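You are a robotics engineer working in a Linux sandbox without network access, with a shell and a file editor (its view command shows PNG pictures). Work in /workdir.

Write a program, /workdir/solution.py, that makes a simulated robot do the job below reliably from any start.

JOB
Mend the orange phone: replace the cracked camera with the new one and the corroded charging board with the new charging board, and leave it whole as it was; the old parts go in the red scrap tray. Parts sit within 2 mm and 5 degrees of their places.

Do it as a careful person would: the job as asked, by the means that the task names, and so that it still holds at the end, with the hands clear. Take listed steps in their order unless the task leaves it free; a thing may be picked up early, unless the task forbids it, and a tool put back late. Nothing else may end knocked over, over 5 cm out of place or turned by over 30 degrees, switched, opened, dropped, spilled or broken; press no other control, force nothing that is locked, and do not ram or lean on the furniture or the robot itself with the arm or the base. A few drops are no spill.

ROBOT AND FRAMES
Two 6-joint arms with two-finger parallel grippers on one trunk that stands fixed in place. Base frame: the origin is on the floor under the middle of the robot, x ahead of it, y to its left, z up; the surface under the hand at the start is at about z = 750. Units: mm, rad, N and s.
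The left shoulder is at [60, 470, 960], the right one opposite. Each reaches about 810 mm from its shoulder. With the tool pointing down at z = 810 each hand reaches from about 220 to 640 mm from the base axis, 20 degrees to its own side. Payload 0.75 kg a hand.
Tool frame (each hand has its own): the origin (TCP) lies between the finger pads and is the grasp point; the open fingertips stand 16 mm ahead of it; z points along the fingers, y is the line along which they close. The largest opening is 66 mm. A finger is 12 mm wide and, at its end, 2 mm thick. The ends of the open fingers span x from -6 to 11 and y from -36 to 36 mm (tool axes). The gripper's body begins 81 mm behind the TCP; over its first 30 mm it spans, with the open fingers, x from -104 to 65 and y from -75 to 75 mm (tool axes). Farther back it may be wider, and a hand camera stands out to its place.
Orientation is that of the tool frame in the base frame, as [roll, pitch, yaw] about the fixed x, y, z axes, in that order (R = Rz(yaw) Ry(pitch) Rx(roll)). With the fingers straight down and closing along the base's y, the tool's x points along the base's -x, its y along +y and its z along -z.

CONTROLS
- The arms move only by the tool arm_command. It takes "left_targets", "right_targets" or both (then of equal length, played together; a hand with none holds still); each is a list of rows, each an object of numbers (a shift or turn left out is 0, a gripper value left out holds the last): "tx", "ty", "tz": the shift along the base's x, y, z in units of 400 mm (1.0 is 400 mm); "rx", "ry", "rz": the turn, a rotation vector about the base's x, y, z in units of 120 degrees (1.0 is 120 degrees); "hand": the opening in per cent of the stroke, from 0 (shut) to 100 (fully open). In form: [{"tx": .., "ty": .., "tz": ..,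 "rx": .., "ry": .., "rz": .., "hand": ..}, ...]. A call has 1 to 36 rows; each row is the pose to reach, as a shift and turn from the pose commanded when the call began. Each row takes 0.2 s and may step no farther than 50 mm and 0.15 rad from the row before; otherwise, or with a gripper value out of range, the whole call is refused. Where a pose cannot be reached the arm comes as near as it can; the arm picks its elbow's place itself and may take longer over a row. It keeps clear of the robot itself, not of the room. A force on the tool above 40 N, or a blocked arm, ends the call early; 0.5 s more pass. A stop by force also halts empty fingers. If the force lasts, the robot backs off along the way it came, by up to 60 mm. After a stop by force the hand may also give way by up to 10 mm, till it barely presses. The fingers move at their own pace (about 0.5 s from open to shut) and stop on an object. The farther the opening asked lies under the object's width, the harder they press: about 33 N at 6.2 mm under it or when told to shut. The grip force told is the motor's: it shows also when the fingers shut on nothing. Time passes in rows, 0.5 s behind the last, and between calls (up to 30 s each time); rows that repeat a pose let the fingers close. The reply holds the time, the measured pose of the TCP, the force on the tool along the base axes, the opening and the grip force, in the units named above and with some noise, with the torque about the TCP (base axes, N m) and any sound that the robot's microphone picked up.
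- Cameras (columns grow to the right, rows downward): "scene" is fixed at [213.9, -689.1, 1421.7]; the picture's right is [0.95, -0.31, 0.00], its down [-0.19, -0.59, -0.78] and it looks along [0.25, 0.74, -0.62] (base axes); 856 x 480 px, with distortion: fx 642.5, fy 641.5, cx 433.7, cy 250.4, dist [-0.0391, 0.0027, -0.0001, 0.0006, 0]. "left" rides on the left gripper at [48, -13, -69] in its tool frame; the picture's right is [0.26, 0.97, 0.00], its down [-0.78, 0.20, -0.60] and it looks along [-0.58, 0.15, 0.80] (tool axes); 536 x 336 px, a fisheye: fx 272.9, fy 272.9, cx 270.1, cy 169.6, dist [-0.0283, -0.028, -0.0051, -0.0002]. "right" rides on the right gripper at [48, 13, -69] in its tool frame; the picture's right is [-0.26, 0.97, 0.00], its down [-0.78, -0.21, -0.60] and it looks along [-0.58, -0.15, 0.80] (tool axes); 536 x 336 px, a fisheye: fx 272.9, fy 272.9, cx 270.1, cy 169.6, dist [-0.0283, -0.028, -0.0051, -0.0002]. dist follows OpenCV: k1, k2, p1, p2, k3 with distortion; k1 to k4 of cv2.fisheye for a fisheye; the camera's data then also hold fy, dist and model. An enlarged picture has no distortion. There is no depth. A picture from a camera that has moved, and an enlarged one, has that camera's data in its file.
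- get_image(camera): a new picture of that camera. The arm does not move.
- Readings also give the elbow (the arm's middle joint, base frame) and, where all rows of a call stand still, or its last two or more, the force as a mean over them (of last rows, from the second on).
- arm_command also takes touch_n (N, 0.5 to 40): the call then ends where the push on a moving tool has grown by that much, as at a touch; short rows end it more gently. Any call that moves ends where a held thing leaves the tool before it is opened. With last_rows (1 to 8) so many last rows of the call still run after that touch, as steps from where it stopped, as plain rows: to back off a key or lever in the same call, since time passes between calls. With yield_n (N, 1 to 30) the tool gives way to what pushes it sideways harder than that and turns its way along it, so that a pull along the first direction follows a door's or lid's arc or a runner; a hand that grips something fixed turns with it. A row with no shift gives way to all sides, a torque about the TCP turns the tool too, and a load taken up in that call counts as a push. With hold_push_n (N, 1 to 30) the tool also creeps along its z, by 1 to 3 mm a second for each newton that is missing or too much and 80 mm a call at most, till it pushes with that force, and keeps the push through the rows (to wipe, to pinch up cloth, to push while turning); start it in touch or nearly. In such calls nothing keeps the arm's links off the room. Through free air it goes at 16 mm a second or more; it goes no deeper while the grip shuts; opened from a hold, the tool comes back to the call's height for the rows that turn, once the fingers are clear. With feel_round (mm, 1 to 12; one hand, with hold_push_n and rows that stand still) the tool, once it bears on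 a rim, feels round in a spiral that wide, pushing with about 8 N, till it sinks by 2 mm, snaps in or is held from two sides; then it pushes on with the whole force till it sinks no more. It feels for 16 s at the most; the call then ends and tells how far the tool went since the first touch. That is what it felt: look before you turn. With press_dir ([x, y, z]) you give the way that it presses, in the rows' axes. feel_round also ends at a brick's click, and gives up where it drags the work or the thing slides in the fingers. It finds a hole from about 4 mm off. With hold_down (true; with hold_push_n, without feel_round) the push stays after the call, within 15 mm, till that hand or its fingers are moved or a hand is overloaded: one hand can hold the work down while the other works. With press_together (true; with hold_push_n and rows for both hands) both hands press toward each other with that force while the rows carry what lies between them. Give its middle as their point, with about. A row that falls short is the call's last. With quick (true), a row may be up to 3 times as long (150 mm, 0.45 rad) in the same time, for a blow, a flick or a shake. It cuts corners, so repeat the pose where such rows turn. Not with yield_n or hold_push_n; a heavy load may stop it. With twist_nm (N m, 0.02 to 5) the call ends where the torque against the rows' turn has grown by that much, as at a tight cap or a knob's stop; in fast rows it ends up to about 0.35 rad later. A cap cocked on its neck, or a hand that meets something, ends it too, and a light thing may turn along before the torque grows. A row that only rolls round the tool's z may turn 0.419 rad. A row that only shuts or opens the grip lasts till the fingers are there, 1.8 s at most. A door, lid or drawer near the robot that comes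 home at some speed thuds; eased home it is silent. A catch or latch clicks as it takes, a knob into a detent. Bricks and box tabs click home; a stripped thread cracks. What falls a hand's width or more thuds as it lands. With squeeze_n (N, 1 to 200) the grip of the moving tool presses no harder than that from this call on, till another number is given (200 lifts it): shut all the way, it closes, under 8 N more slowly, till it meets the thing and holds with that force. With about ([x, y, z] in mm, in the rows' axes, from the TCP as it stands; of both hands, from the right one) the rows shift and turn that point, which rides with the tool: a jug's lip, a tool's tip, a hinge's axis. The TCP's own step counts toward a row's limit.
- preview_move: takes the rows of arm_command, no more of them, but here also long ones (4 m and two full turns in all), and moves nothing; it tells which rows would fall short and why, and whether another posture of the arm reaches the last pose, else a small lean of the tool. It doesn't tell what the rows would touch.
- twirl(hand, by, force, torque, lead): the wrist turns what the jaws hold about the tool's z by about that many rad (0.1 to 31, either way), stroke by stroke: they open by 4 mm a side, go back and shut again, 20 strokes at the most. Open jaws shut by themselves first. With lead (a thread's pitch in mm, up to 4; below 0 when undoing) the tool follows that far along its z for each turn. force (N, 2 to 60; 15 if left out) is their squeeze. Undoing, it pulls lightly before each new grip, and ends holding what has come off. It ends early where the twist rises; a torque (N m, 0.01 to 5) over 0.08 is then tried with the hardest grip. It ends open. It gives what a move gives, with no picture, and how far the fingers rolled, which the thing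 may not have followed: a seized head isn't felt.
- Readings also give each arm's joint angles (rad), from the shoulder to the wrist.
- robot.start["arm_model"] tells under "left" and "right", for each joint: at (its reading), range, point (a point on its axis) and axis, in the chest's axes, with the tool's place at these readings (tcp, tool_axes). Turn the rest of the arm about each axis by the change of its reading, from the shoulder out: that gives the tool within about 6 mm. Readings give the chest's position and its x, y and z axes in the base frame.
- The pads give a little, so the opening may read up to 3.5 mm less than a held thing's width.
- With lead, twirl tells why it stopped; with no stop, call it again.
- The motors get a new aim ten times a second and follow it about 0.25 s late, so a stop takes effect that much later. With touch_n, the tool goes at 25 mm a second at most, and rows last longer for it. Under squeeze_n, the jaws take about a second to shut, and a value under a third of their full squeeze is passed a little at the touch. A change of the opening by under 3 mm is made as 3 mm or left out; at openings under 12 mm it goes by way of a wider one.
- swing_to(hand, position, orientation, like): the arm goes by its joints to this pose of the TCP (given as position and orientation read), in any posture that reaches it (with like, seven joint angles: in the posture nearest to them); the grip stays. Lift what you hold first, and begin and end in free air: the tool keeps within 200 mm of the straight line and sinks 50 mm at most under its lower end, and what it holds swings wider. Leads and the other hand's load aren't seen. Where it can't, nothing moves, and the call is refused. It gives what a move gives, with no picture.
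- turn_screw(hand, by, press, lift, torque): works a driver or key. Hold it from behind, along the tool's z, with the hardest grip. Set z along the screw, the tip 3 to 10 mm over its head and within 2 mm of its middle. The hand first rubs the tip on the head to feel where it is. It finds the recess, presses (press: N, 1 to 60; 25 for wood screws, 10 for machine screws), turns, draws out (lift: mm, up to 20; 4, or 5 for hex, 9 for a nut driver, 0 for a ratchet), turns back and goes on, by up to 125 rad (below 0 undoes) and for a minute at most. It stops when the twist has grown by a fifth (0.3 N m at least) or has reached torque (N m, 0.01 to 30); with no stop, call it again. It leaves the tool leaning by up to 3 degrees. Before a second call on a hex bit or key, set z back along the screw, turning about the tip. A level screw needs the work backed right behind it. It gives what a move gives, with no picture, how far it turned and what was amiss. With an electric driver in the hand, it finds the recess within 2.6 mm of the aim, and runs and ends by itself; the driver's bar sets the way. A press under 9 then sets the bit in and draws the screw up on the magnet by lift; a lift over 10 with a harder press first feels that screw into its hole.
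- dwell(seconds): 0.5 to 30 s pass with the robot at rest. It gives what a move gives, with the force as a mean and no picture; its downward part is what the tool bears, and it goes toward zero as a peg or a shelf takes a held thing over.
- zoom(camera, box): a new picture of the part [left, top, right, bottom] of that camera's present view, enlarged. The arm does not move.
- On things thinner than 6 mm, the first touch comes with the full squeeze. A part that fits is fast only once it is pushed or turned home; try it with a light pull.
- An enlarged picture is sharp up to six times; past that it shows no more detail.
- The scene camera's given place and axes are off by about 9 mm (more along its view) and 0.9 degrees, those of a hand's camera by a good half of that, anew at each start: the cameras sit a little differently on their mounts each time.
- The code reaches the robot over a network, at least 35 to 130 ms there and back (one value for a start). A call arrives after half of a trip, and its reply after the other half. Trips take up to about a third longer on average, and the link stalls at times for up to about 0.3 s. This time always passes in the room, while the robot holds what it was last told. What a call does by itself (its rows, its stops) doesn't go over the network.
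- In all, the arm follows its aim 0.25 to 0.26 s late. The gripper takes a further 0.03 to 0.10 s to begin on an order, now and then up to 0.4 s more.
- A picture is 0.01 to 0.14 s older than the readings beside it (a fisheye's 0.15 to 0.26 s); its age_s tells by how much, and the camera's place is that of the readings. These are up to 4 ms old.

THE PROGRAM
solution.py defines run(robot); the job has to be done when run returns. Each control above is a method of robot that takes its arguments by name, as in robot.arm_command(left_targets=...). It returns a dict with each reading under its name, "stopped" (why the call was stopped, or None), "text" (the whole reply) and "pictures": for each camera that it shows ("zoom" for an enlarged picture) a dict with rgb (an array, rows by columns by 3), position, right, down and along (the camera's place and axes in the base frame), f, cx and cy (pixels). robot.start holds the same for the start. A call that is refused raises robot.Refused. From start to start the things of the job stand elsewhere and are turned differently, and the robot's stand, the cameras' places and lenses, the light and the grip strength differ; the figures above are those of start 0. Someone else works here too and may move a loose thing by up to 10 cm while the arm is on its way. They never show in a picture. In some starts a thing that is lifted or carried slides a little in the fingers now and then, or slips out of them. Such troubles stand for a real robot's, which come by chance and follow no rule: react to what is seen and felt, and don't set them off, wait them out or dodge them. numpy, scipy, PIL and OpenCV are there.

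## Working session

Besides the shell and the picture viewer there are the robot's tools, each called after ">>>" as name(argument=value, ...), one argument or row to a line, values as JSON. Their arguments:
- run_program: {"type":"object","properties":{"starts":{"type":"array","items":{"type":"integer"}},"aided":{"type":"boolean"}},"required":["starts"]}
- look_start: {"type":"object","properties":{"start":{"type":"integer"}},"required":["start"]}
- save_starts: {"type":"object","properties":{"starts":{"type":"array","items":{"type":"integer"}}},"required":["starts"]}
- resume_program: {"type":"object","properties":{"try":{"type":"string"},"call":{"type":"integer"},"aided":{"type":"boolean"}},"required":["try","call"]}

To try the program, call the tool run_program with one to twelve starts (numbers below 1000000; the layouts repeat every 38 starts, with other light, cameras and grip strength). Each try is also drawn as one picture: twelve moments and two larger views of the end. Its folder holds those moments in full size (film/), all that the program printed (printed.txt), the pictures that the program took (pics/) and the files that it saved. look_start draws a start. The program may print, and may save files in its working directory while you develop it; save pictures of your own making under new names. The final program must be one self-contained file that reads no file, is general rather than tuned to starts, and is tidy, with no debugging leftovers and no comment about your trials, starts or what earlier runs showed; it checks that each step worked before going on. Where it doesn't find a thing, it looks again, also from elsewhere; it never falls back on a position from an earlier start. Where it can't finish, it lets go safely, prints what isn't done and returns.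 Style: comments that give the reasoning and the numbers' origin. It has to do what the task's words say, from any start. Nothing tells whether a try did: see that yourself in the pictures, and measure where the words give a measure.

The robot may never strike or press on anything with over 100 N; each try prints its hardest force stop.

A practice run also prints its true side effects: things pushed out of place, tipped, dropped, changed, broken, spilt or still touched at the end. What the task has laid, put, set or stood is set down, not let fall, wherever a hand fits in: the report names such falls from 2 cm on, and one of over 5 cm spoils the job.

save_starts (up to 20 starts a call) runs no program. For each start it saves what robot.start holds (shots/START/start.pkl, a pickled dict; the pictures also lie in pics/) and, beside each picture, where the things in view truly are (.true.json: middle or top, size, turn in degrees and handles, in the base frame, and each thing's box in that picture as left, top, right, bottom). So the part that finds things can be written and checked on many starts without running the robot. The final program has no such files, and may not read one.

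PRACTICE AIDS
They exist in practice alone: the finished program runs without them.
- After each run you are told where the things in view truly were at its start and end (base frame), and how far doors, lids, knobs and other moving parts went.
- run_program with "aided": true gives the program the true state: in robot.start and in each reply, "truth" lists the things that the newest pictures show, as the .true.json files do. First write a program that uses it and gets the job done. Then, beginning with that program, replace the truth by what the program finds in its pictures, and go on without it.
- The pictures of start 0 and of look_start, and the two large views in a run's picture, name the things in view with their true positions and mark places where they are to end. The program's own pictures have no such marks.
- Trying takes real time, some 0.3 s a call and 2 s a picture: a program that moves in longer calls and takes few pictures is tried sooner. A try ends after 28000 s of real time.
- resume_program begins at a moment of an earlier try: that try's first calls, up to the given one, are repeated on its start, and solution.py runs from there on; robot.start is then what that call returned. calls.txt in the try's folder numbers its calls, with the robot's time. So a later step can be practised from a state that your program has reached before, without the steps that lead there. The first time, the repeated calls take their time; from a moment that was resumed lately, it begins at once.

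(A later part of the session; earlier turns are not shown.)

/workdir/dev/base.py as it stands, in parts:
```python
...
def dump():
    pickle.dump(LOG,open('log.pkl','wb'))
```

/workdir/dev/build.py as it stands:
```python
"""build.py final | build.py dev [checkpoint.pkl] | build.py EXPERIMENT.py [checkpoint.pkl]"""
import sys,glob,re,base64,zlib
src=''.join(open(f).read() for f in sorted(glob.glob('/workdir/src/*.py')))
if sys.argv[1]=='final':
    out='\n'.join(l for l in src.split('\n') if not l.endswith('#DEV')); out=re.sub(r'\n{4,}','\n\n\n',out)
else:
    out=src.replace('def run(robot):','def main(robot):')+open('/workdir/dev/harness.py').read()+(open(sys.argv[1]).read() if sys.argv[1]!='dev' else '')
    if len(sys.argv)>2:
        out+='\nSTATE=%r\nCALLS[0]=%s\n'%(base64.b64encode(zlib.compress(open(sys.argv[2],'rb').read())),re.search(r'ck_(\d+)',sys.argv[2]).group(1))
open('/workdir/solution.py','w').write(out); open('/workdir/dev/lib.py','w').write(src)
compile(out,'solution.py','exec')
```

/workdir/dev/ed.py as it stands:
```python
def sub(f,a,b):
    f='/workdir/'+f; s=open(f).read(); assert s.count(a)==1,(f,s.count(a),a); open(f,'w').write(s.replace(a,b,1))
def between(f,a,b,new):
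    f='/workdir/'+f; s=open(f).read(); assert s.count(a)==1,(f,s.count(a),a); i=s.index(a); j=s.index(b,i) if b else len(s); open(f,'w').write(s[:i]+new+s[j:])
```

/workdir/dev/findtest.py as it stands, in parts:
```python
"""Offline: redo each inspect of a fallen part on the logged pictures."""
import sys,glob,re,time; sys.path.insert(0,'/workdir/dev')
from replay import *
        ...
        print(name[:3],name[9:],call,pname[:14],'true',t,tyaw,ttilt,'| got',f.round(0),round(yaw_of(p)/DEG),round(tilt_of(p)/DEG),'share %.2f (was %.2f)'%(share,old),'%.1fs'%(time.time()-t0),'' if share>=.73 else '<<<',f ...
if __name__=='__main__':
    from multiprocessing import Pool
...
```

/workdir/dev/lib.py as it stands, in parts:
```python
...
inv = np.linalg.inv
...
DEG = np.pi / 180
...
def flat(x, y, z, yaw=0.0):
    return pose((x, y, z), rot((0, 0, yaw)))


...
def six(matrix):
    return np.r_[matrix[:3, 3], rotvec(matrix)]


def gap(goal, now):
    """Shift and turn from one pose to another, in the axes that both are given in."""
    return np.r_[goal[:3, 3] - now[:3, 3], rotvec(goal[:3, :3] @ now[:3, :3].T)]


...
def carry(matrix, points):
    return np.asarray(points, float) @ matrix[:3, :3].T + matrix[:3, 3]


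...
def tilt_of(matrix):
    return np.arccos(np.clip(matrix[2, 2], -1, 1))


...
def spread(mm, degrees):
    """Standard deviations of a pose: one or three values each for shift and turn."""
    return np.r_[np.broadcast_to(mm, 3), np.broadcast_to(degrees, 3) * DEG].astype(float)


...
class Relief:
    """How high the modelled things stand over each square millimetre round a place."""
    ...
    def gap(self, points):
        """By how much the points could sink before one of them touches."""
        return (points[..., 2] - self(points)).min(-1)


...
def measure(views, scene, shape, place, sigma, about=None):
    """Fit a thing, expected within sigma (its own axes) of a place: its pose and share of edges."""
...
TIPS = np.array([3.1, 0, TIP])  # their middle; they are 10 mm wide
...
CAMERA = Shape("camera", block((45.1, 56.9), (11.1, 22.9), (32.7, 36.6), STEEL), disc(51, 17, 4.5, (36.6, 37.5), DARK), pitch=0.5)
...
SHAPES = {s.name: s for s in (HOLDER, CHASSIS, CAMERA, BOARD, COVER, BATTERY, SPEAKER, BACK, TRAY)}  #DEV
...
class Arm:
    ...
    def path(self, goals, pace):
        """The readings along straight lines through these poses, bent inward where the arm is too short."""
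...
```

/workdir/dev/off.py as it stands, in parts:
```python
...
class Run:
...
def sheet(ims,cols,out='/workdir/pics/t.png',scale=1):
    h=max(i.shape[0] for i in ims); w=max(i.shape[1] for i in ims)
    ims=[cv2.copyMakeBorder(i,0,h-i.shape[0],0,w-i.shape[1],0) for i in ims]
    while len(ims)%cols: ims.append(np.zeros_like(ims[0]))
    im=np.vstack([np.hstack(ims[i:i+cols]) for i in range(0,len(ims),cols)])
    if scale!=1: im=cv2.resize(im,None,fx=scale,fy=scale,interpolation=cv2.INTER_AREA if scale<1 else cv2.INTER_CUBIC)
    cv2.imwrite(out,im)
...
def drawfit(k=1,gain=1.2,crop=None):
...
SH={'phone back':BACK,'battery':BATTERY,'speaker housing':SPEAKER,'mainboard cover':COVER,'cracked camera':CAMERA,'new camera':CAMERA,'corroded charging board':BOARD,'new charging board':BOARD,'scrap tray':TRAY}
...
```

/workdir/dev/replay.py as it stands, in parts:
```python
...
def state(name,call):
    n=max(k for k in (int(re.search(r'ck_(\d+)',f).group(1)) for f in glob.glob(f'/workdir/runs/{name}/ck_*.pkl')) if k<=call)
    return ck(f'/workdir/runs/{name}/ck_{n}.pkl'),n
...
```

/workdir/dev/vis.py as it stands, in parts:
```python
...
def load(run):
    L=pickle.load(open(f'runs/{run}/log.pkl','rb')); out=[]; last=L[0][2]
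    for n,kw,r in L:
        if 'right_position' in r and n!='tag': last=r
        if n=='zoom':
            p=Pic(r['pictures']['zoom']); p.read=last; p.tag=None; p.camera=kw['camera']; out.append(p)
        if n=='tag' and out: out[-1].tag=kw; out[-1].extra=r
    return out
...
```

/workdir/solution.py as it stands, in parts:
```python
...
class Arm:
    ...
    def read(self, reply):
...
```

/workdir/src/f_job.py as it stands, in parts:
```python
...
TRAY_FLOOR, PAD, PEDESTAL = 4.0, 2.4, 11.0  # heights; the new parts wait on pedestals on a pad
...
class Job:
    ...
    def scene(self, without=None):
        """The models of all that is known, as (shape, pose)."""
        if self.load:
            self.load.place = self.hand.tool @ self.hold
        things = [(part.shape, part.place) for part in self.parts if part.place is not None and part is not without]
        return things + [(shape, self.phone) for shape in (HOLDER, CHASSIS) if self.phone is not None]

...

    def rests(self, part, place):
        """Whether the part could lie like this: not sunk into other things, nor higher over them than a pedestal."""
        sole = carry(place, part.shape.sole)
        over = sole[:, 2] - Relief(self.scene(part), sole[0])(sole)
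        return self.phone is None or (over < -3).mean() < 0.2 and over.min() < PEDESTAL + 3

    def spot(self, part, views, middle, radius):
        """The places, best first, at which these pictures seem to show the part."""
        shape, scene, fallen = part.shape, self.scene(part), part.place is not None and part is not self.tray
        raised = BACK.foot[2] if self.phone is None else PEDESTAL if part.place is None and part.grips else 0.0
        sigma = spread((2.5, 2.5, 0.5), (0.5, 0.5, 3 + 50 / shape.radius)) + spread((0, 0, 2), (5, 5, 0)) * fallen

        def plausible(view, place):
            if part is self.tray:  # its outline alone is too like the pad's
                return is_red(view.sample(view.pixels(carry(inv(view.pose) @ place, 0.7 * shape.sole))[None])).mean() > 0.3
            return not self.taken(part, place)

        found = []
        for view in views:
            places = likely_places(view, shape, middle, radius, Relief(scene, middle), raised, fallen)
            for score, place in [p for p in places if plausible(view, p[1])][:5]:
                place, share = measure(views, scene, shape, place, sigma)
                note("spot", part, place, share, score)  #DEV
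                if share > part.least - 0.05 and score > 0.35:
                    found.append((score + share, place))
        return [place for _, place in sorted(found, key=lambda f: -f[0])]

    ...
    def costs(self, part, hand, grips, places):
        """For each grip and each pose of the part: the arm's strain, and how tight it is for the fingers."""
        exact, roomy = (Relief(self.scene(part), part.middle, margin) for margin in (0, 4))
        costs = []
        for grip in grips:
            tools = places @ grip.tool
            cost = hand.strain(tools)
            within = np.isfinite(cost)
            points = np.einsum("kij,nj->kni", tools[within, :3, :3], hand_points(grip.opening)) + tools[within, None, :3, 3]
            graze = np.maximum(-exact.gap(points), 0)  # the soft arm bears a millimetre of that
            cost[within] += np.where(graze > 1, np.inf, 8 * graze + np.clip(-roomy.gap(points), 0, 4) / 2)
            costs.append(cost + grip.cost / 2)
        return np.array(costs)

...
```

```bash
cd /workdir && python3 - <<'E'
import sys; sys.path.insert(0,'/workdir/dev')
from ed import *
f='src/f_job.py'
between(f,"    def rests(self, part, place):","    def spot(self",'''    def rests(self, part, place):
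        """Whether the part could lie like this: not sunk into other things, nor higher over them than a pedestal."""
        sole, middle = carry(place, part.shape.sole), carry(place, part.shape.foot)
        relief, core = Relief(self.scene(part), middle), middle + 0.6 * (sole - middle)  # its rim may be under the phone
        return self.phone is None or (core[:, 2] < relief(core) - 3).mean() < 0.25 and relief.gap(sole) < PEDESTAL + 3

''')
sub(f,'''            graze = np.maximum(-exact.gap(points), 0)  # the soft arm bears a millimetre of that
            cost[within] += np.where(graze > 1, np.inf, 8 * graze + np.clip(-roomy.gap(points), 0, 4) / 2)
''','''            # The soft arm bears a graze of 1 mm. At the last resort, a finger's sloping back may wedge a part free.
            graze = np.maximum(-exact.gap(points), 0)
            cost[within] += 8 * graze + np.select([graze > 14, graze > 1], [np.inf, 50]) + np.clip(-roomy.gap(points), 0, 4) / 2
''')
E
cat dev/aft.sh; grep -n "DROP" runs/030_start81/out.txt; ls runs/030_start81/*.pkl
```

```text
#!/bin/bash
# aft.sh RUN CALL "x,y,z" [steps]
ck=$(ls runs/$1/ck_*.pkl | sed 's/.*ck_//; s/.pkl//' | sort -n | awk -v c=$2 '$1<=c' | tail -1)
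(cat dev/after.py; echo "FROM=$2; WHERE=($3); ONLY=${4:-1}") > /tmp/after_x.py
python3 dev/build.py /tmp/after_x.py runs/$1/ck_$ck.pkl; echo ck $ck
110:[68] DROP phone back [  0.21 -69.24  45.58] yaw -0
runs/030_start81/ck_51.pkl
runs/030_start81/log.pkl
```

```bash
cd /workdir && cat dev/after.py; bash dev/aft.sh 030_start81 70 "0,-69,45"
```

```text
# ---- experiment: take up a try after a fall, with the state of the step's checkpoint
_restore = restore
def restore(blob, robot):
    job, left = _restore(blob, robot)
    for hand in job.hands: hand.read(robot.start); hand.looked = None
    part = job.steps()[-left][0]
    job.hand = min(job.hands, key=lambda h: h.reading[2, 3])
    job.hand.reset(); CALLS[0] = FROM + 1; LIMIT[0] = FROM + 110 * ONLY
    if job.hand.reading[2, 3] > 1000: job.hand = None
    part.place = job.phone @ pose(np.array(WHERE) - part.shape.foot); part.sure = False
    job.sounds[:] = ['pop'] * (6 - sum(p.place is job.phone for p in job.parts))
    job.unexplained = 0
    if ONLY: 
        full = Job.steps; keep = job.steps()[:len(job.steps()) - left + ONLY]; Job.steps = lambda s: keep; left = ONLY
        Job.loose = lambda s: 0
    return job, left
ck 51
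```

>>> resume_program(
  try="030_start81",
  call=70,
  aided=true,
)

```text
start 81: the program ran to its end; ended at 193 s after 43 calls; force stops 0; side effects: none; picture: runs/031_start81/film.png
truly, at the start (base frame, mm): phone chassis middle [450.0, -194.0, 782.0], turned -90.0 degrees; new camera middle [401.0, -49.0, 764.0], turned -90.0 degrees; new charging board middle [339.0, -47.0, 763.0], turned -88.0 degrees; phone back middle [450.0, -194.0, 786.0], turned -90.0 degrees; cracked camera middle [501.0, -177.0, 786.0], turned -90.0 degrees; red scrap tray top [549.0, -87.0, 754.0], turned -125.0 degrees; cleaning caddy middle [450.0, 147.0, 761.0], turned -90.0 degrees; contact plate middle [440.0, -500.0, 762.0], turned -90.0 degrees; battery cell middle [325.0, -455.0, 763.0], turned -90.0 degrees; scrap tray middle [549.0, -87.0, 760.0], turned -125.0 degrees; cell spacer middle [545.0, -500.0, 760.0], turned -90.0 degrees; battery cell middle [325.0, -489.0, 763.0], turned -90.0 degrees; battery cell middle [325.0, -523.0, 763.0], turned -90.0 degrees; battery cell middle [325.0, -557.0, 763.0], turned -90.0 degrees; battery cell middle [325.0, -591.0, 763.0], turned -90.0 degrees; leaflet middle [756.0, -212.0, 883.0], turned -89.0 degrees
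truly, at the end (base frame, mm): phone chassis middle [450.0, -194.0, 782.0], turned -90.0 degrees; new camera middle [401.0, -49.0, 764.0], turned -90.0 degrees; new charging board middle [339.0, -47.0, 763.0], turned -88.0 degrees; mainboard cover middle [496.0, -194.0, 786.0], turned -90.0 degrees; speaker housing middle [399.0, -194.0, 786.0], turned -90.0 degrees; slim battery middle [445.0, -194.0, 786.0], turned -90.0 degrees; phone back middle [449.0, -299.0, 753.0], turned -90.0 degrees; cracked camera middle [501.0, -177.0, 786.0], turned -90.0 degrees; red scrap tray top [549.0, -87.0, 754.0], turned -125.0 degrees; battery cell middle [325.0, -455.0, 763.0], turned -90.0 degrees; polishing cloth middle [437.0, 439.0, 769.0], its own corners [[398.0, 439.0, 751.0], [456.0, 363.0, 751.0], [380.0, 464.0, 776.0], [455.0, 559.0, 751.0]], 23% lying open; battery cell middle [325.0, -489.0, 763.0], turned -90.0 degrees; battery cell middle [325.0, -523.0, 763.0], turned -90.0 degrees; cleaning caddy middle [450.0, 147.0, 761.0], turned -90.0 degrees; contact plate middle [440.0, -500.0, 762.0], turned -90.0 degrees; battery cell middle [325.0, -557.0, 763.0], turned -90.0 degrees
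The phone is mended.
```

```bash
cd /workdir && grep -v "\] spot\|located" runs/031_start81/out.txt | cut -c1-190; grep -v "\] spot\|located\|settle" runs/030_start78/out.txt | grep -B14 -A14 "awry" | cut -c1-190; grep -v "\] spot\|located" runs/030_start89/out.txt | grep -B42 -A3 "not click" | grep -v settle | cut -c1-190
```

```text
[71] ==== STEP 1 phone back aside real 103
[73]    TRUTH moved phone back [450.0, -194.0, 786.0] -> [445.0, -267.0, 758.0] -90.0 9
[77] inspected phone back [ -4.61 -72.66   3.91] yaw -0.2 tilt 8.6 |true [ -5. -73.   0.] 0 9 0.76
[77] PLAN aside right grip [0. 0.] 0 lean 0 phone back [  -0.03 -105.     -0.  ] yaw -0.0 tilt 0.0  67.2
[81] see phone back [ -4.78 -72.8    3.85] yaw -0.1 tilt 8.7 |true [ -5. -73.   0.] 0 9 0.82
[84] see phone back [ -4.76 -72.78   3.84] yaw -0.2 tilt 8.7 |true [ -5. -73.   0.] 0 9 0.81
[91]       settle 6 [0.08 0.07 0.35] [-0.14 -0.    0.21]
[92]    down [-3.1  -1.41 -0.63] [-0.06  0.8  -0.22]
[95]       settle 3 [ 0.52 -0.38  0.74] [-0.34 -0.15 -0.22]
[96] gripped 62.9 [ 0.3  -0.29  0.  ]
[98] load phone back [ -4.65 -72.99   4.13] yaw -0.1 tilt 9.1 |true [ -5. -74.   0.] 0 9 0.87 [-0.1  -0.05  0.31  0.39 -0.01 -0.02]
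[102] load phone back [ -4.28 -72.04  18.75] yaw -0.6 tilt 9.5 |true [ -4. -73.  15.] -1 9 0.92 [ 0.02  0.01 -0.01  0.16  0.11 -0.02]
[105] load phone back [  -1.23 -105.11   23.12] yaw -0.4 tilt 0.4 |true [  -1. -105.   23.] 0 1 0.98 [-0.01 -0.05 -0.08  0.07 -0.04 -0.09]
[106]       settle 0 [0.31 0.08 0.42] [ 0.19 -0.13  0.17]
[107] laid -1.1082972696880589
[111] see phone back [  -0.51 -105.22   -0.25] yaw -0.0 tilt 0.0 |true [  -1. -105.    0.] 0 0 0.89
[113] real time 181
[720] bear 9 [-0.28 -0.87 -2.05] [-3.5 -7.3 12.4]
[721] bear 14 [-0.16 -1.4  -2.34] [ 5.4  2.  18.4]
[722] bear 20 [ 0.06 -1.63 -2.73] [ 4.7  0.  26.2]
[725] load speaker housing [-49.02   0.09  37.35] yaw -1.9 tilt 6.4 off [1.63 0.09 4.25] |true [-49.   0.  34.] -2 6 0.96 [-0.57  0.22  1.48  0.39  5.07 -0.32]
[728] load speaker housing [-51.24  -1.62  42.89] yaw -0.1 tilt 0.6 off [-0.59 -1.62  9.79] |true [-52.  -1.  42.] 0 1 0.87 [ 0.38 -0.09 -0.25  0.32 -0.38 -0.04]
[732] load speaker housing [-50.51  -0.31  40.02] yaw 0.0 tilt 0.4 off [ 0.14 -0.31  6.92] |true [-51.   0.  40.] 0 1 0.95 [-0.07  0.02  0.06  0.13  0.08 -0.06]
[744] sunk speaker housing [-50.31  -0.65  34.83] yaw 0.2 tilt 0.9 off [ 0.34 -0.65  1.73] |true [-51.   0.  40.] 0 1 1.00
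[745] bear 5 [-0.1  -0.03 -0.12] [-0.9 -2.2  8.1]
[746] bear 9 [ 0.12 -0.21 -0.18] [-0.5 -1.8 15.8]
[747] bear 14 [ 0.23 -0.33 -0.06] [ 0.8 -1.7 21.1]
[748]    TEXT ['heard: pop']
[748] bear 20 [ 0.45 -0.57  0.04] [ 6.3  1.3 28.4]
[749]    TEXT ['heard: snap']
[753] see speaker housing [-51.03  -1.13  33.29] yaw 3.5 tilt 0.1 off [-0.38 -1.13  0.19] |true [-51.   0.  34.] 4 0 0.80
[753] MISHAP the speaker housing sits awry
[763] inspected speaker housing [-50.57  -0.65  34.66] yaw 3.3 tilt 0.5 off [ 0.08 -0.65  1.56] |true [-51.   0.  34.] 4 0 0.68
[772] inspected speaker housing [-50.74  -0.69  34.73] yaw 3.2 tilt 0.5 off [-0.09 -0.69  1.63] |true [-51.   0.  34.] 4 0 0.68
[778] inspected speaker housing [-50.75  -0.69  34.76] yaw 3.2 tilt 0.5 off [-0.1  -0.69  1.66] |true [-51.   0.  34.] 4 0 0.68
[787] inspected speaker housing [-50.65  -0.64  34.65] yaw 3.3 tilt 0.4 off [-0.   -0.64  1.55] |true [-51.   0.  34.] 4 0 0.67
[793] inspected speaker housing [-50.72  -0.68  34.71] yaw 3.2 tilt 0.5 off [-0.07 -0.68  1.61] |true [-51.   0.  34.] 4 0 0.68
[802] inspected speaker housing [-50.75  -0.68  34.74] yaw 3.2 tilt 0.4 off [-0.1  -0.68  1.64] |true [-51.   0.  34.] 4 0 0.68
[808] inspected speaker housing [-50.7   -0.67  34.66] yaw 3.3 tilt 0.4 off [-0.05 -0.67  1.56] |true [-51.   0.  34.] 4 0 0.68
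[817] inspected speaker housing [-50.75  -0.68  34.75] yaw 3.2 tilt 0.5 off [-0.1  -0.68  1.65] |true [-51.   0.  34.] 4 0 0.71
[823] inspected speaker housing [-50.71  -0.68  34.71] yaw 3.3 tilt 0.4 off [-0.06 -0.68  1.61] |true [-51.   0.  34.] 4 0 0.68
[832] inspected speaker housing [-50.69  -0.67  34.69] yaw 3.3 tilt 0.4 off [-0.04 -0.67  1.59] |true [-51.   0.  34.] 4 0 0.68
[840] inspected speaker housing [-132.96  -91.49   -5.  ] yaw 31.3 tilt 22.3 |true [-51.   0.  34.] 4 0 0.86
[849] inspected speaker housing [-50.68  -0.66  34.66] yaw 3.2 tilt 0.5 off [-0.03 -0.66  1.56] |true [-51.   0.  34.] 4 0 0.68
[855] inspected speaker housing [-50.7   -0.66  34.69] yaw 3.3 tilt 0.4 off [-0.05 -0.66  1.59] |true [-51.   0.  34.] 4 0 0.68
[864] inspected speaker housing [-50.72  -0.67  34.71] yaw 3.3 tilt 0.4 off [-0.07 -0.67  1.61] |true [-51.   0.  34.] 4 0 0.69
[461] load new camera [51.63 17.4  40.62] yaw 0.1 tilt 0.2 off [0.63 0.4  7.92] |true [53. 17. 39.] 0 2 0.81 [-0.01 -0.01  0.01 -0.08 -0.19  0.01]
[473] sunk new camera [51.03 17.71 35.53] yaw 0.0 tilt 0.2 off [0.03 0.71 2.83] |true [53. 17. 39.] 0 2 2.00
[474] bear 5 [ 0.12 -0.09 -0.15] [-2.3 -1.8  8.1]
[475] bear 9 [ 0.14 -0.19 -0.53] [11.6  6.6 12.2]
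[476] bear 14 [ 0.15 -0.27 -0.51] [ 3.8  0.9 15.1]
[477] bear 20 [-0.23 -0.63 -0.62] [-2.3 -3.4 17.6]
[480] load new camera [51.34 17.75 35.71] yaw -0.5 tilt 1.0 off [0.34 0.75 3.01] |true [52. 18. 35.] 0 1 0.85 [ 0.26 -0.03 -0.2  -0.11 -0.1   0.01]
[483] load new camera [50.09 17.88 42.  ] yaw 0.0 tilt 0.2 off [-0.91  0.88  9.3 ] |true [51. 18. 41.] 0 1 0.85 [ 0.04 -0.02 -0.02 -0.11 -0.16  0.01]
[489] load new camera [50.92 17.31 39.21] yaw 0.1 tilt 0.6 off [-0.08  0.31  6.51] |true [52. 17. 38.] 0 1 0.85 [ 0.04 -0.01 -0.02 -0.04 -0.29  0.  ]
[492] sunk new camera [51.14 17.53 35.08] yaw -0.0 tilt 0.6 off [0.14 0.53 2.38] |true [52. 17. 38.] 0 1 3.00
[493] bear 5 [ 0.11 -0.09 -0.18] [10.1  7.6  8.1]
[494] bear 9 [ 0.13 -0.19 -0.25] [11.   7.3 11. ]
[495] bear 14 [ 0.03 -0.37 -0.22] [-3.5 -3.5 13.8]
[496] bear 20 [ 0.04 -0.48 -0.32] [13.3  8.8 20.5]
[499] load new camera [51.04 17.51 35.4 ] yaw -0.4 tilt 0.8 off [0.04 0.51 2.7 ] |true [52. 17. 35.] 0 1 0.85 [ 0.11  0.   -0.23 -0.03 -0.1   0.  ]
[502] load new camera [50.66 18.48 43.53] yaw -0.2 tilt 0.3 off [-0.34  1.48 10.83] |true [51. 18. 43.] 0 1 0.83 [ 0.08 -0.03 -0.07 -0.04 -0.12  0.01]
[507] load new camera [50.61 18.31 39.17] yaw -0.1 tilt 0.5 off [-0.39  1.31  6.47] |true [51. 18. 38.] 0 1 0.93 [-0.06  0.01  0.25 -0.03 -0.53 -0.  ]
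[512] sunk new camera [51.64 17.85 35.03] yaw 0.0 tilt 0.2 off [0.64 0.85 2.33] |true [51. 18. 38.] 0 1 4.00
[513] bear 5 [ 0.1   0.   -0.09] [-2.8 -2.8  7.4]
[514] bear 9 [ 0.11 -0.08 -0.16] [ 0.9  1.4 11.6]
[515] bear 14 [ 0.03 -0.19 -0.14] [-4.6 -3.3 13.8]
[516] bear 20 [-0.15 -0.5  -0.13] [-4.6 -3.8 17.5]
[519] load new camera [51.38 17.81 34.71] yaw -0.1 tilt 0.8 off [0.38 0.81 2.01] |true [52. 18. 34.] 0 1 0.87 [ 0.16  0.01 -0.38 -0.05  0.01  0.  ]
[522] load new camera [51.57 18.39 43.97] yaw 0.1 tilt 0.4 off [ 0.57  1.39 11.27] |true [52. 18. 44.] 0 1 0.85 [ 0.07 -0.05 -0.08 -0.05 -0.05  0.01]
[527] load new camera [50.93 16.61 39.12] yaw 0.0 tilt 0.7 off [-0.07 -0.39  6.42] |true [51. 17. 39.] 0 0 1.00 [ 0.04 -0.    0.14 -0.03 -0.66  0.  ]
[539] sunk new camera [51.42 17.27 34.55] yaw -0.0 tilt 0.4 off [0.42 0.27 1.85] |true [51. 17. 39.] 0 0 5.00
[540] bear 5 [0. 0. 0.] [-3.1 -1.5  6.4]
[541] bear 9 [ 0.01 -0.09 -0.07] [ 2.1  1.6 12.3]
[542] bear 14 [ 0.13 -0.18 -0.14] [ 6.2  6.  16. ]
[543] bear 20 [ 0.14 -0.37 -0.21] [ 8.8  5.5 20. ]
[546] load new camera [51.3  17.21 34.46] yaw -0.3 tilt 0.8 off [0.3  0.21 1.76] |true [52. 17. 35.] 0 0 0.91 [ 0.09  0.02 -0.29 -0.04  0.03  0.  ]
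[556] bear 9 [ 0.42 -0.16 -0.23] [ 2.9  2.2 12.4]
[557] bear 15 [ 0.46 -0.43 -0.35] [ 9.1  5.  17.2]
[558] bear 22 [ 0.39 -0.86 -0.24] [-0.8 -2.7 21. ]
[561] MISHAP the new camera does not click in
[570] inspected new camera [51.55 17.15 33.74] yaw -2.3 tilt 1.6 off [0.55 0.15 1.04] |true [51. 17. 34.] -2 0 0.97
[570] PLAN in the phone right grip [51. 17.] 0 lean 12 new camera [51.  17.  32.7] yaw -0.0 tilt 0.0 off [ 0. -0.  0.]  3.5
[573] see new camera [51.44 17.13 33.72] yaw -2.3 tilt 1.6 off [0.44 0.13 1.02] |true [51. 17. 34.] -2 0 0.94
```

```bash
cd /workdir && awk -F'[][]' '($2>=405 && $2<=461) || ($2>=546 && $2<=612)' runs/030_start89/out.txt | grep -v "\] spot\|located" | cut -c1-190; grep "phone \[\|mount" runs/030_start89/out.txt
```

```text
[405]    down [-0.17 -0.86 -0.66] [-0.23  0.01 -0.3 ]
[405]       settle 0 [0.17 0.86 0.66] [ 0.23 -0.01  0.3 ]
[406] gripped 10.8 [0.31 0.69 1.5 ]
[408] load new camera [-48.42 144.44  13.25] yaw -1.6 tilt 0.2 |true [-49. 145.  13.] -2 1 0.84 [-0.32  0.09  0.92  0.08 -0.02 -0.04]
[412] load new camera [-48.86 143.17  24.51] yaw -1.6 tilt 0.5 |true [-49. 144.  24.] -2 1 0.65 [-0.36  0.01  0.34  0.1  -0.48 -0.01]
[415] load new camera [50.69 17.22 43.  ] yaw -0.1 tilt 0.6 off [-0.31  0.22 10.3 ] |true [51. 17. 43.] -1 1 0.79 [-0.03  0.04  0.06  0.06 -0.38 -0.01]
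[418]       settle 2 [-0.69  0.36 -1.31] [-0.07  0.13 -0.12]
[420] load new camera [51.59 16.71 41.18] yaw 0.2 tilt 0.4 off [ 0.59 -0.29  8.48] |true [52. 17. 41.] 0 0 0.78 [-0.04  0.03  0.05  0.07 -0.21 -0.01]
[426]       settle 5 [ 0.26  0.2  -0.2 ] [ 0.24  0.05 -0.04]
[427] sunk new camera [51.3  17.27 34.89] yaw 0.0 tilt 0.3 off [0.3  0.27 2.19] |true [52. 17. 41.] 0 0 0.00
[428] bear 5 [ 0.01  0.01 -0.08] [8.9 6.7 8.8]
[429] bear 9 [ 0.01 -0.16 -0.05] [-5.9 -4.7  9.5]
[430] bear 14 [-0.18 -0.31 -0.68] [-4.  -4.4 14.2]
[431] bear 20 [-0.14 -0.47 -0.89] [12.3  7.8 19.6]
[434] load new camera [50.99 17.33 34.52] yaw -1.0 tilt 0.9 off [-0.01  0.33  1.82] |true [52. 17. 34.] -1 3 0.86 [ 0.09 -0.02  0.43 -0.1  -0.52  0.01]
[437] load new camera [52.69 18.11 46.52] yaw -0.2 tilt 1.4 off [ 1.69  1.11 13.82] |true [54. 18. 45.] 0 4 0.72 [-0.45  0.03  0.44 -0.05 -0.9  -0.  ]
[441]       settle 3 [-0.69 -0.51 -1.43] [ 0.03  0.49 -0.04]
[443] load new camera [51.79 17.48 41.03] yaw 0.1 tilt 1.1 off [0.79 0.48 8.33] |true [53. 17. 40.] 0 3 0.77 [-0.15  0.03  0.27 -0.09 -0.57  0.  ]
[444]       settle 0 [ 0.27  0.22 -0.28] [ 0.23 -0.19  0.13]
[445] sunk new camera [50.84 16.78 35.18] yaw -0.1 tilt 0.3 off [-0.16 -0.22  2.48] |true [53. 17. 40.] 0 3 1.00
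[446] bear 5 [ 0.11 -0.09 -0.17] [9.  6.9 8.2]
[447] bear 9 [ 0.02 -0.16 -0.23] [-6.8 -6.2  9.6]
[448] bear 14 [ 0.02 -0.26 -0.33] [ 3.1  1.  16.1]
[449] bear 20 [ 0.06 -0.39 -0.6 ] [-5.1 -6.  18.2]
[452] load new camera [50.4  17.12 35.32] yaw -0.8 tilt 0.8 off [-0.6   0.12  2.62] |true [52. 17. 34.] -1 2 0.81 [-0.05 -0.    0.24 -0.12 -0.65  0.01]
[455] load new camera [50.66 17.64 43.68] yaw 0.0 tilt 0.4 off [-0.34  0.64 10.98] |true [52. 17. 42.] 0 2 0.81 [-0.03  0.04  0.1  -0.12 -0.35  0.01]
[459]       settle 3 [-0.05 -0.24 -1.27] [ 0.1  -0.21 -0.08]
[461] load new camera [51.63 17.4  40.62] yaw 0.1 tilt 0.2 off [0.63 0.4  7.92] |true [53. 17. 39.] 0 2 0.81 [-0.01 -0.01  0.01 -0.08 -0.19  0.01]
[546] load new camera [51.3  17.21 34.46] yaw -0.3 tilt 0.8 off [0.3  0.21 1.76] |true [52. 17. 35.] 0 0 0.91 [ 0.09  0.02 -0.29 -0.04  0.03  0.  ]
[554]       settle 2 [-0.36 -0.76 -0.57] [-0.38  0.03  0.21]
[556] bear 9 [ 0.42 -0.16 -0.23] [ 2.9  2.2 12.4]
[557] bear 15 [ 0.46 -0.43 -0.35] [ 9.1  5.  17.2]
[558] bear 22 [ 0.39 -0.86 -0.24] [-0.8 -2.7 21. ]
[561] MISHAP the new camera does not click in
[570] inspected new camera [51.55 17.15 33.74] yaw -2.3 tilt 1.6 off [0.55 0.15 1.04] |true [51. 17. 34.] -2 0 0.97
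[570] PLAN in the phone right grip [51. 17.] 0 lean 12 new camera [51.  17.  32.7] yaw -0.0 tilt 0.0 off [ 0. -0.  0.]  3.5
[573] see new camera [51.44 17.13 33.72] yaw -2.3 tilt 1.6 off [0.44 0.13 1.02] |true [51. 17. 34.] -2 0 0.94
[576] see new camera [51.43 17.11 33.7 ] yaw -2.0 tilt 1.6 off [0.43 0.11 1.  ] |true [51. 17. 34.] -2 0 0.93
[582]       settle 5 [-0.4  -0.22  0.16] [-0.02 -0.05 -0.06]
[583]    down [0.22 0.02 1.43] [-0.05  0.07 -0.  ]
[585]       settle 2 [-0.45 -0.39 -0.53] [-0.11  0.17 -0.01]
[586] gripped 10.8 [0.3  0.19 0.2 ]
[588] load new camera [51.73 17.6  33.88] yaw -1.7 tilt 1.6 off [0.73 0.6  1.18] |true [52. 18. 35.] -1 1 0.89 [-0.04  0.02 -0.06 -0.19 -0.01  0.06]
[592] load new camera [51.88 17.03 44.71] yaw -2.0 tilt 1.5 off [ 0.88  0.03 12.01] |true [52. 17. 46.] -1 1 0.83 [ 0.1   0.03 -0.11 -0.11 -0.2   0.01]
[595] load new camera [52.31 16.89 45.01] yaw 0.0 tilt 0.3 off [ 1.31 -0.11 12.31] |true [52. 17. 46.] 1 1 0.85 [ 0.07  0.   -0.1  -0.09 -0.16  0.01]
[598]       settle 2 [0.1  0.17 0.14] [ 0.   -0.12  0.06]
[600] load new camera [51.67 17.23 39.57] yaw -0.3 tilt 0.8 off [0.67 0.23 6.87] |true [51. 17. 40.] 0 2 0.85 [ 0.02 -0.02 -0.05 -0.06 -0.07  0.01]
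[611]       settle 10 [-0.58 -0.13 -0.82] [-0.12  0.17  0.12]
[612] sunk new camera [51.87 17.31 33.62] yaw -0.1 tilt 0.1 off [0.87 0.31 0.92] |true [51. 17. 40.] 0 2 0.00
[9] mount [ 41.64   8.63 -67.03] [-0.03 -0.01 -0.05] 0.9861111111111112 [0.14 0.15 0.15] [0.08 0.11 0.06]
[28] phone [ 502.48 -137.39   -0.  ] 0.11666756188436454 0.838767466857757
[656] mount [ 51.93  -8.16 -78.38] [ 0.75  0.54 -0.03] 0.9472222222222222 [0.2  0.24 0.2 ] [0.1  0.14 0.08]
```

```bash
cd /workdir && cat > dev/an4.py <<'E'
import re,glob,sys,collections
S=collections.defaultdict(list)
for f in sorted(sum((glob.glob(f'runs/{p}_*/out.txt') for p in sys.argv[1:]),[])):
    cur=None
    for l in open(f):
        m=re.match(r'\[(\d+)\] sunk (.*?) \[.* (\d)\.00$',l)
        if m:
            if m[3]=='0': S[m[2]].append([f[5:-8].replace('start',''),int(m[1]),0])
            S[m[2]][-1][2]=int(m[3])+1
for k,v in S.items():
    print(k,len(v),dict(sorted(collections.Counter(x[2] for x in v).items())),[(a,b,c) for a,b,c in v if c>2])
E
python3 dev/an4.py 019 029 030; cat dev/replay.py; sed -n 1,60p dev/off.py
```

```text
new camera 30 {1: 26, 2: 2, 3: 1, 6: 1} [('019_10', 209, 3), ('030_89', 427, 6)]
new charging board 27 {1: 25, 2: 2} []
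mainboard cover 25 {1: 24, 2: 1} []
speaker housing 23 {1: 22, 2: 1} []
battery 22 {1: 22} []
phone back 21 {1: 21} []
"""Replay a logged try from a checkpoint up to a call, and hand over the Job."""
import sys,glob,re; sys.path.insert(0,'/workdir/dev')
from off import *
import lib
class Done(BaseException): pass
class Fake:
    class Refused(Exception): pass
    def __init__(s,R,n,last): s.R,s.n,s.last=R,n,last
    def __getattr__(s,name):
        if name.startswith('__'): raise AttributeError(name)
        def f(**kw):
            if s.n>=s.last: raise Done()
            s.n+=1; n,k,r=s.R.replies[s.n]
            if n!=name: raise RuntimeError('diverged at %d: %s for %s'%(s.n,name,n))
            r=dict(r)
            if r.get('pictures'): r['pictures']={c:dict(p,rgb=cv2.imdecode(np.frombuffer(p['rgb'],np.uint8),1)) for c,p in r['pictures'].items()}
            return r
        return f
def state(name,call):
    n=max(k for k in (int(re.search(r'ck_(\d+)',f).group(1)) for f in glob.glob(f'/workdir/runs/{name}/ck_*.pkl')) if k<=call)
    return ck(f'/workdir/runs/{name}/ck_{n}.pkl'),n
def scene_at(R,call):
    """the scene as logged last before this call"""
    c,k,name,place,share,scene=[p for p in R.parts if p[0]<=call][-1]
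    return [(lib.SHAPES[n],p) for n,p in scene]+[(SH[name],place)]
import sys,pickle; sys.path.insert(0,'/workdir/dev')
from lib import *
np.set_printoptions(precision=2,suppress=True,linewidth=200)
class Run:
    def __init__(s,name,first=0):
        s.L=pickle.load(open(f'/workdir/runs/{name}/log.pkl','rb')); s.views={}; s.replies={}; s.parts=[]; n=first
        for e in s.L:
            if e[0]=='part': s.parts.append(e[1:]); continue
            if e[0] in('fit','follow','settle','start'): continue
            if e[0]=='view':
                if e[1] in s.views: v=s.views[e[1]]; v.pose=e[2]; v.known=True; v.extra=e[3:]; v.fingers=(finger_shape(e[4]),e[3])
                continue
            n+=1; s.replies[n]=e
            for c,p in (e[2].get('pictures') or {}).items():
                v=View(dict(p,rgb=cv2.imdecode(np.frombuffer(p['rgb'],np.uint8),1))); v.call=n; v.known=False; v.truth=e[2].get('truth'); s.views[n]=v
def bgr(v): return np.ascontiguousarray(v.rgb[:,:,::-1])
def rect(v,x0,x1,y0,y1,z,k,ticks=5,gain=1):
    X,Y=np.meshgrid(np.arange(x0,x1,1/k),np.arange(y1,y0,-1/k)); uv=v.pixels(carry(inv(v.pose),np.stack([X,Y,np.full_like(X,z)],-1))).astype(np.float32)
    im=cv2.remap(bgr(v),uv[...,0],uv[...,1],cv2.INTER_CUBIC)
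    if gain!=1: im=(255*(im/255)**(1/gain)).astype(np.uint8)
    if ticks:
        for x in np.arange(np.ceil(x0/ticks)*ticks,x1,ticks):
            u=int(round((x-x0)*k)); cv2.line(im,(u,0),(u,6),(0,255,255)); cv2.putText(im,'%g'%x,(u-8,16),0,.36,(0,255,255))
            for y in np.arange(np.ceil(y0/ticks)*ticks,y1,ticks): cv2.circle(im,(u,int(round((y1-y)*k))),1,(255,0,255),-1)
        for y in np.arange(np.ceil(y0/ticks)*ticks,y1,ticks):
            w=int(round((y1-y)*k)); cv2.line(im,(0,w),(6,w),(0,255,255)); cv2.putText(im,'%g'%y,(8,w+3),0,.36,(0,255,255))
    cv2.putText(im,'#%s z=%g'%(v.call,z),(30,im.shape[0]-6),0,.45,(0,255,0))
    return im
def sheet(ims,cols,out='/workdir/pics/t.png',scale=1):
    h=max(i.shape[0] for i in ims); w=max(i.shape[1] for i in ims)
    ims=[cv2.copyMakeBorder(i,0,h-i.shape[0],0,w-i.shape[1],0) for i in ims]
    while len(ims)%cols: ims.append(np.zeros_like(ims[0]))
    im=np.vstack([np.hstack(ims[i:i+cols]) for i in range(0,len(ims),cols)])
    if scale!=1: im=cv2.resize(im,None,fx=scale,fy=scale,interpolation=cv2.INTER_AREA if scale<1 else cv2.INTER_CUBIC)
    cv2.imwrite(out,im)
def lab(v,gain=1):
    im=bgr(v)
    if gain!=1: im=(255*(im/255)**(1/gain)).astype(np.uint8)
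    cv2.putText(im,'#%s'%v.call,(4,14),0,.5,(0,255,0)); return im

I4=np.eye(4); LAST={}
import lib
lib.SHAPES
def _note(kind,*a):
    if kind=='fit': LAST['fit']=a
lib.note=_note
def drawfit(k=1,gain=1.2,crop=None):
    S,pix,hit,left,bl=LAST['fit']; out=[]; n=0
    for v,_,e in S:
        im=lab(v,gain); im=cv2.resize(im,None,fx=k,fy=k,interpolation=cv2.INTER_CUBIC)
        for p,h in zip(pix[n:n+len(e)],hit[n:n+len(e)]):
            q=((p+.5)*k-.5).round().astype(int)
            if 0<=q[0]<im.shape[1] and 0<=q[1]<im.shape[0]: im[q[1],q[0]]=(0,255,0) if h else (255,0,255)
        if crop:
            c=np.clip((pix[n:n+len(e)].mean(0)*k).astype(int)-crop//2,0,im.shape[0]-crop); im=im[c[1]:c[1]+crop,c[0]:c[0]+crop]
        n+=len(e); out.append(im)
    return out
def hidden(v): return [carry(inv(v.pose)@v.fingers[1],b) for b in v.fingers[0].blocks]
import io
def ck(path):
```

```bash
cd /workdir/dev && cat > /tmp/q.py <<'E'
import sys; sys.path.insert(0,'/workdir/dev')
from replay import *
R=Run('030_start89'); ims=[]
for call in (412,420,437,455,507,527):
    c,k,name,place,share,scene=[p for p in R.parts if p[0]==call and p[1]=='load'][0]
    scene=[(lib.SHAPES[n],p) for n,p in scene]; V=[R.views[call-1],R.views[call]]
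    fr=flat(51,17,34.4,0)
    t=[t for t in V[1].truth if t['name']=='new camera'][0]; print(call,share,{k:t[k] for k in('centre','tilt','yaw','foot_top_z')})
    for sg in (spread((0.4,0.05,0.25),(0.2,0.3,0.05)),spread((3,.05,1.5),(1,7,.05)),spread((.4,.05,.25),(.2,3,.05)),spread((1,.3,1),(3,3,1))):
        p,s=measure(V,scene,CAMERA,place,sg,fr); d=six(inv(place@fr)@p@fr); print('   ',d[:3],d[3:]/DEG,round(s,2))
        if sg[4]<0.01: ims+=drawfit(3,1.0,330)[1:]
sheet(ims,3)
E
OMP_NUM_THREADS=1 python3 /tmp/q.py
```

```text
412 0.6506550218340611 {'centre': [451.0, 0.0, 776.0], 'tilt': 1, 'yaw': -92.0, 'foot_top_z': [774.0, 779.0]}
    [-0.08  0.02  0.11] [ 0.11 -0.15 -0.01] 0.65
    [ 0.14  0.02 -0.17] [ 0.79 -0.65 -0.  ] 0.66
    [-0.    0.02  0.02] [ 0.12 -0.44 -0.01] 0.67
    [-0.25  0.07  0.34] [ 0.41 -0.01 -0.39] 0.67
420 0.782608695652174 {'centre': [552.0, -127.0, 794.0], 'tilt': 0, 'yaw': -90.0, 'foot_top_z': [791.0, 796.0]}
    [-0.02  0.01  0.02] [ 0.06 -0.1  -0.01] 0.79
    [ 0.62 -0.02 -0.81] [ 0.51 -1.25 -0.  ] 0.86
    [ 0.03  0.01 -0.04] [ 0.06 -0.26 -0.01] 0.79
    [ 0.3  -0.03 -0.39] [-0.2  -0.6  -0.51] 0.83
437 0.7244444444444444 {'centre': [554.0, -126.0, 799.0], 'tilt': 4, 'yaw': -90.0, 'foot_top_z': [795.0, 802.0]}
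    [-0.12  0.03  0.22] [-0.14 -0.53  0.01] 0.72
    [ 1.38 -0.09 -1.79] [-0.62 -4.05  0.  ] 0.82
    [ 0.16 -0.   -0.13] [-0.12 -1.48  0.01] 0.74
    [ 1.5  -0.3  -1.94] [-1.03 -4.32  0.02] 0.84
455 0.808695652173913 {'centre': [552.0, -127.0, 795.0], 'tilt': 2, 'yaw': -90.0, 'foot_top_z': [792.0, 798.0]}
    [ 0.01  0.01 -0.  ] [-0.08 -0.15  0.01] 0.8
    [ 1.52 -0.09 -2.17] [-0.32 -3.64  0.01] 0.88
    [ 0.08  0.   -0.1 ] [-0.08 -0.54  0.01] 0.81
    [ 1.5  -0.21 -2.11] [-0.32 -3.62  0.09] 0.89
507 0.9261083743842364 {'centre': [551.0, -126.0, 791.0], 'tilt': 1, 'yaw': -90.0, 'foot_top_z': [788.0, 794.0]}
    [-0.05  0.02  0.2 ] [-0.02 -0.58 -0.  ] 0.94
    [ 0.24  0.   -0.07] [ 0.06 -2.81 -0.  ] 0.89
    [ 0.22  0.01 -0.04] [ 0.01 -2.75 -0.  ] 0.89
    [ 0.24  0.01 -0.07] [ 0.1  -2.79  0.03] 0.89
527 1.0 {'centre': [551.0, -127.0, 791.0], 'tilt': 0, 'yaw': -90.0, 'foot_top_z': [789.0, 794.0]}
    [-0.02  0.01  0.1 ] [-0.04 -0.63  0.  ] 1.0
    [0.11 0.   0.04] [-0.13 -2.37 -0.  ] 0.92
    [0.11 0.   0.03] [-0.02 -2.34  0.  ] 0.92
    [0.11 0.   0.04] [-0.2  -2.34 -0.03] 0.92
```

View /workdir/pics/t.png

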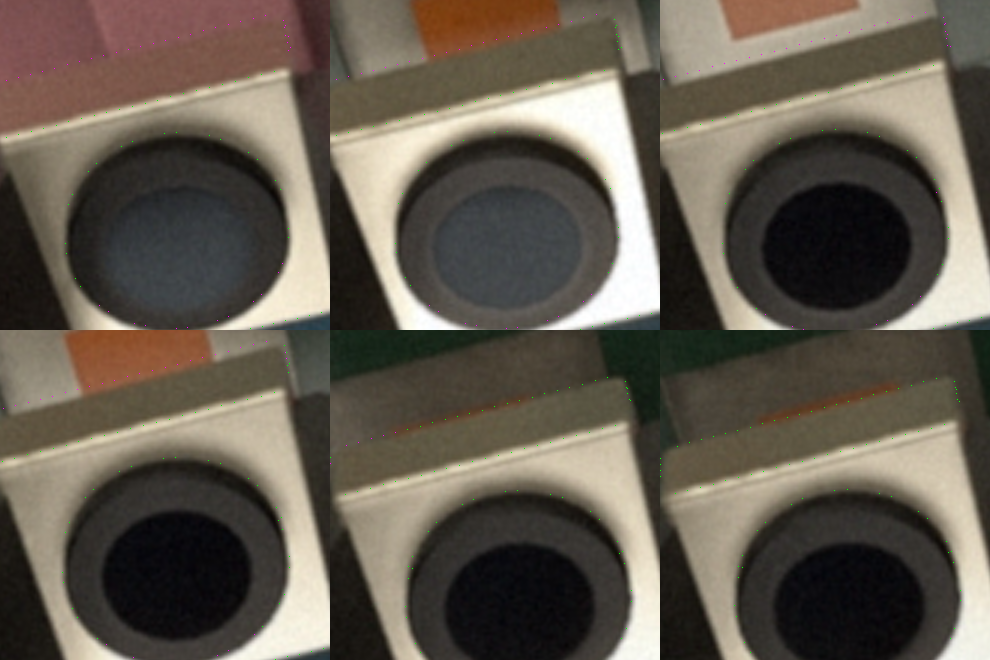

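```bash
cd /workdir/dev && nproc && cat > loadtest.py <<'E'
import sys,glob; sys.path.insert(0,'/workdir/dev')
from replay import *
def one(name):
    R=Run(name); job,_=state(name,400) if glob.glob(f'/workdir/runs/{name}/ck_*') else (None,0); out=[]
    ch=None
    for n in sorted(R.views):
        for t in R.views[n].truth or []:
            if t['name']=='phone chassis': ch=np.array(t['centre'])
        if ch is not None: break
    for c,k,pname,place,share,scene in R.parts:
        if k!='load' or share>=0.95 or c-1 not in R.views or not R.views[c].known: continue
        shape=SH[pname]; scene=[(lib.SHAPES[n],p) for n,p in scene]; V=[R.views[c-1],R.views[c]]; tool=V[1].extra[0]
        t=[t for t in V[1].truth or [] if t['name']==pname.replace('battery','slim battery')]
        if not t: continue
        t=t[0]
        if t['tilt']>8: continue
        tip=carry(inv(place)@tool,TIPS); y=(inv(place)@tool)[:3,1]
        fr=flat(*tip,0 if abs(y[1])>.7 else np.pi/2)
        res=[]
        for sg in (None,spread((3,.05,1.5),(1,7,.05))):
            p,s=(place,share) if sg is None else measure(V,scene,shape,place,sg,fr)
            q=inv(job.phone)@p; mid=carry(q,(shape.corners.min(0)+shape.corners.max(0))/2)
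            res.append(np.r_[s,mid[:2]-(np.array(t['centre'])-ch)[:2],mid[2]-(t['centre'][2]-750),tilt_of(q)/DEG-t['tilt']])
        out.append((name,c,pname,res))
    return out
if __name__=='__main__':
    from multiprocessing import Pool
    names=[f[14:] for p in sys.argv[1:] for f in sorted(glob.glob(f'/workdir/runs/{p}_*'))]
    pickle.dump(sum(Pool(2).map(one,names,1),[]),open('/tmp/loadtest.pkl','wb'))
E
time OMP_NUM_THREADS=1 timeout 570 python3 loadtest.py 019 030
```

```text
2
real	9m30.033s
user	0m0.405s
sys	0m0.067s
```

```bash
cd /workdir/dev && pkill -f loadtest.py; free -m; cat > /tmp/q.py <<'E'
import sys,time; sys.path.insert(0,'/workdir/dev')
t0=time.time()
from loadtest import *
o=one('019_start10'); print(len(o),time.time()-t0)
E
OMP_NUM_THREADS=1 timeout 200 python3 /tmp/q.py 2>&1 | tail -5; ls -d ../runs/019_* ../runs/030_* | wc -l; du -sh ../runs; df -h /workdir | tail -1
```

```text
               total        used        free      shared  buff/cache   available
Mem:            3987         280        3799          13          62        3706
Swap:              0           0           0
46 12.06508183479309
22
9.0G	../runs
/dev/vda        252G   11G   71G  14% /
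```

```bash
cd /workdir/dev && sed -i '/^if __name__/,$d' loadtest.py && cat >> loadtest.py <<'E'
if __name__=='__main__':
    pickle.dump(one(sys.argv[1]),open('/tmp/lt_%s.pkl'%sys.argv[1],'wb'))
E
time (ls -d ../runs/019_* ../runs/030_* | xargs -n1 basename | OMP_NUM_THREADS=1 timeout 560 xargs -n1 -P2 timeout 100 python3 loadtest.py 2>&1 | tail -3)
cat > /tmp/q.py <<'E'
import glob,pickle,numpy as np
np.set_printoptions(precision=2,suppress=True,linewidth=200)
D=sum((pickle.load(open(f,'rb')) for f in glob.glob('/tmp/lt_*.pkl')),[])
for kind in ('camera','board','cover','housing','battery','back'):
    A=np.array([d[3] for d in D if kind in d[2]]); g=A[:,1,0]-A[:,0,0]
    for lo,hi in ((-1,0),(0,.03),(.03,.06),(.06,.12),(.12,1)):
        m=(g>lo)&(g<=hi)
        if m.any(): print(kind,lo,hi,m.sum(),'tight',np.sqrt((A[m,0,1:]**2).mean(0)),'wide',np.sqrt((A[m,1,1:]**2).mean(0)),'share',A[m,0,0].mean().round(2))
E
python3 /tmp/q.py
```

```text
camera -1 0 74 tight [0.41 0.43 0.82 0.64] wide [0.57 0.45 1.   1.32] share 0.81
camera 0 0.03 57 tight [0.47 0.49 0.79 0.84] wide [0.59 0.56 0.92 1.27] share 0.84
camera 0.03 0.06 28 tight [0.42 0.36 0.8  1.3 ] wide [0.73 0.4  1.01 1.69] share 0.77
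camera 0.06 0.12 24 tight [0.85 0.4  0.83 1.25] wide [0.82 0.41 1.34 1.54] share 0.77
camera 0.12 1 2 tight [0.39 0.35 1.29 2.09] wide [0.12 0.36 0.57 2.22] share 0.73
board -1 0 139 tight [0.49 2.16 1.27 1.71] wide [0.81 2.16 1.52 2.19] share 0.83
board 0 0.03 131 tight [0.49 3.81 1.22 1.78] wide [0.5  3.81 1.26 1.86] share 0.8
board 0.03 0.06 5 tight [0.37 0.55 0.98 0.92] wide [0.58 0.51 2.33 2.08] share 0.69
board 0.06 0.12 4 tight [0.37 0.36 0.78 0.34] wide [ 0.94  0.44  6.17 10.05] share 0.63
cover -1 0 53 tight [0.46 0.46 0.55 0.43] wide [0.46 0.47 0.56 0.44] share 0.86
cover 0 0.03 45 tight [0.47 0.53 0.57 0.91] wide [0.49 0.52 0.59 0.93] share 0.84
housing -1 0 34 tight [0.46 0.38 0.49 0.49] wide [0.46 0.38 0.5  0.55] share 0.89
housing 0 0.03 51 tight [0.5  0.45 0.51 0.78] wide [0.51 0.45 0.52 0.72] share 0.9
housing 0.03 0.06 2 tight [0.46 0.11 0.6  0.36] wide [0.42 0.12 0.55 0.56] share 0.85
battery -1 0 67 tight [0.55 0.33 0.76 0.37] wide [0.55 0.33 0.77 0.38] share 0.91
battery 0 0.03 50 tight [0.58 0.33 0.72 0.4 ] wide [0.58 0.33 0.73 0.41] share 0.91
back -1 0 39 tight [0.34 0.34 0.94 0.46] wide [0.34 0.34 0.93 0.44] share 0.9
back 0 0.03 40 tight [0.34 0.38 0.9  0.38] wide [0.34 0.38 0.89 0.4 ] share 0.9
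real	3m25.226s
user	3m22.602s
sys	0m58.973s
```

```bash
cd /workdir && python3 dev/build.py final && wc solution.py && awk 'length>120' solution.py | wc -l && awk 'length>130' solution.py | wc -l; python3 -m pyflakes solution.py 2>&1 | head; python3 - <<'E'
import ast,collections,re
src=open('/workdir/solution.py').read(); T=ast.parse(src)
words=collections.Counter(re.findall(r'[A-Za-z_]\w*',re.sub(r'#.*','',src)))
for n in ast.walk(T):
    if isinstance(n,(ast.FunctionDef,ast.ClassDef)) and words[n.name]<2: print('unused def',n.name)
    if isinstance(n,ast.FunctionDef):
        st={x.id for x in ast.walk(n) if isinstance(x,ast.Name) and isinstance(x.ctx,ast.Store)}|{a.arg for a in n.args.args}
        ld={x.id for x in ast.walk(n) if isinstance(x,ast.Name) and isinstance(x.ctx,ast.Load)}
        if st-ld-{'_','self','cls'}: print(n.name,'unused',st-ld-{'_'})
        if not ast.get_docstring(n) and n.end_lineno-n.lineno>3 and n.name!='__init__': print('  nodoc',n.name,n.end_lineno-n.lineno)
for n in T.body:
    if isinstance(n,ast.Assign):
        for x in ast.walk(n):
            if isinstance(x,ast.Name) and isinstance(x.ctx,ast.Store) and words[x.id]<2: print('unused const',x.id)
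st={x.attr for x in ast.walk(T) if isinstance(x,ast.Attribute) and isinstance(x.ctx,ast.Store)}; ld={x.attr for x in ast.walk(T) if isinstance(x,ast.Attribute) and isinstance(x.ctx,ast.Load)}
print('attrs',st-ld)
E
```

```text
 1647 11041 86008 solution.py
39
6
python3.13: No module named pyflakes
  nodoc grid_edges 6
unused def run
  nodoc run 14
  nodoc line 7
unused def __len__
  nodoc look 10
unused def __call__
  nodoc read 10
  nodoc call 6
  nodoc view 5
calibrate unused {'error'}
survey unused {'share'}
  nodoc pick 44
  nodoc lay 21
  nodoc arrived 6
attrs {'force'}
```

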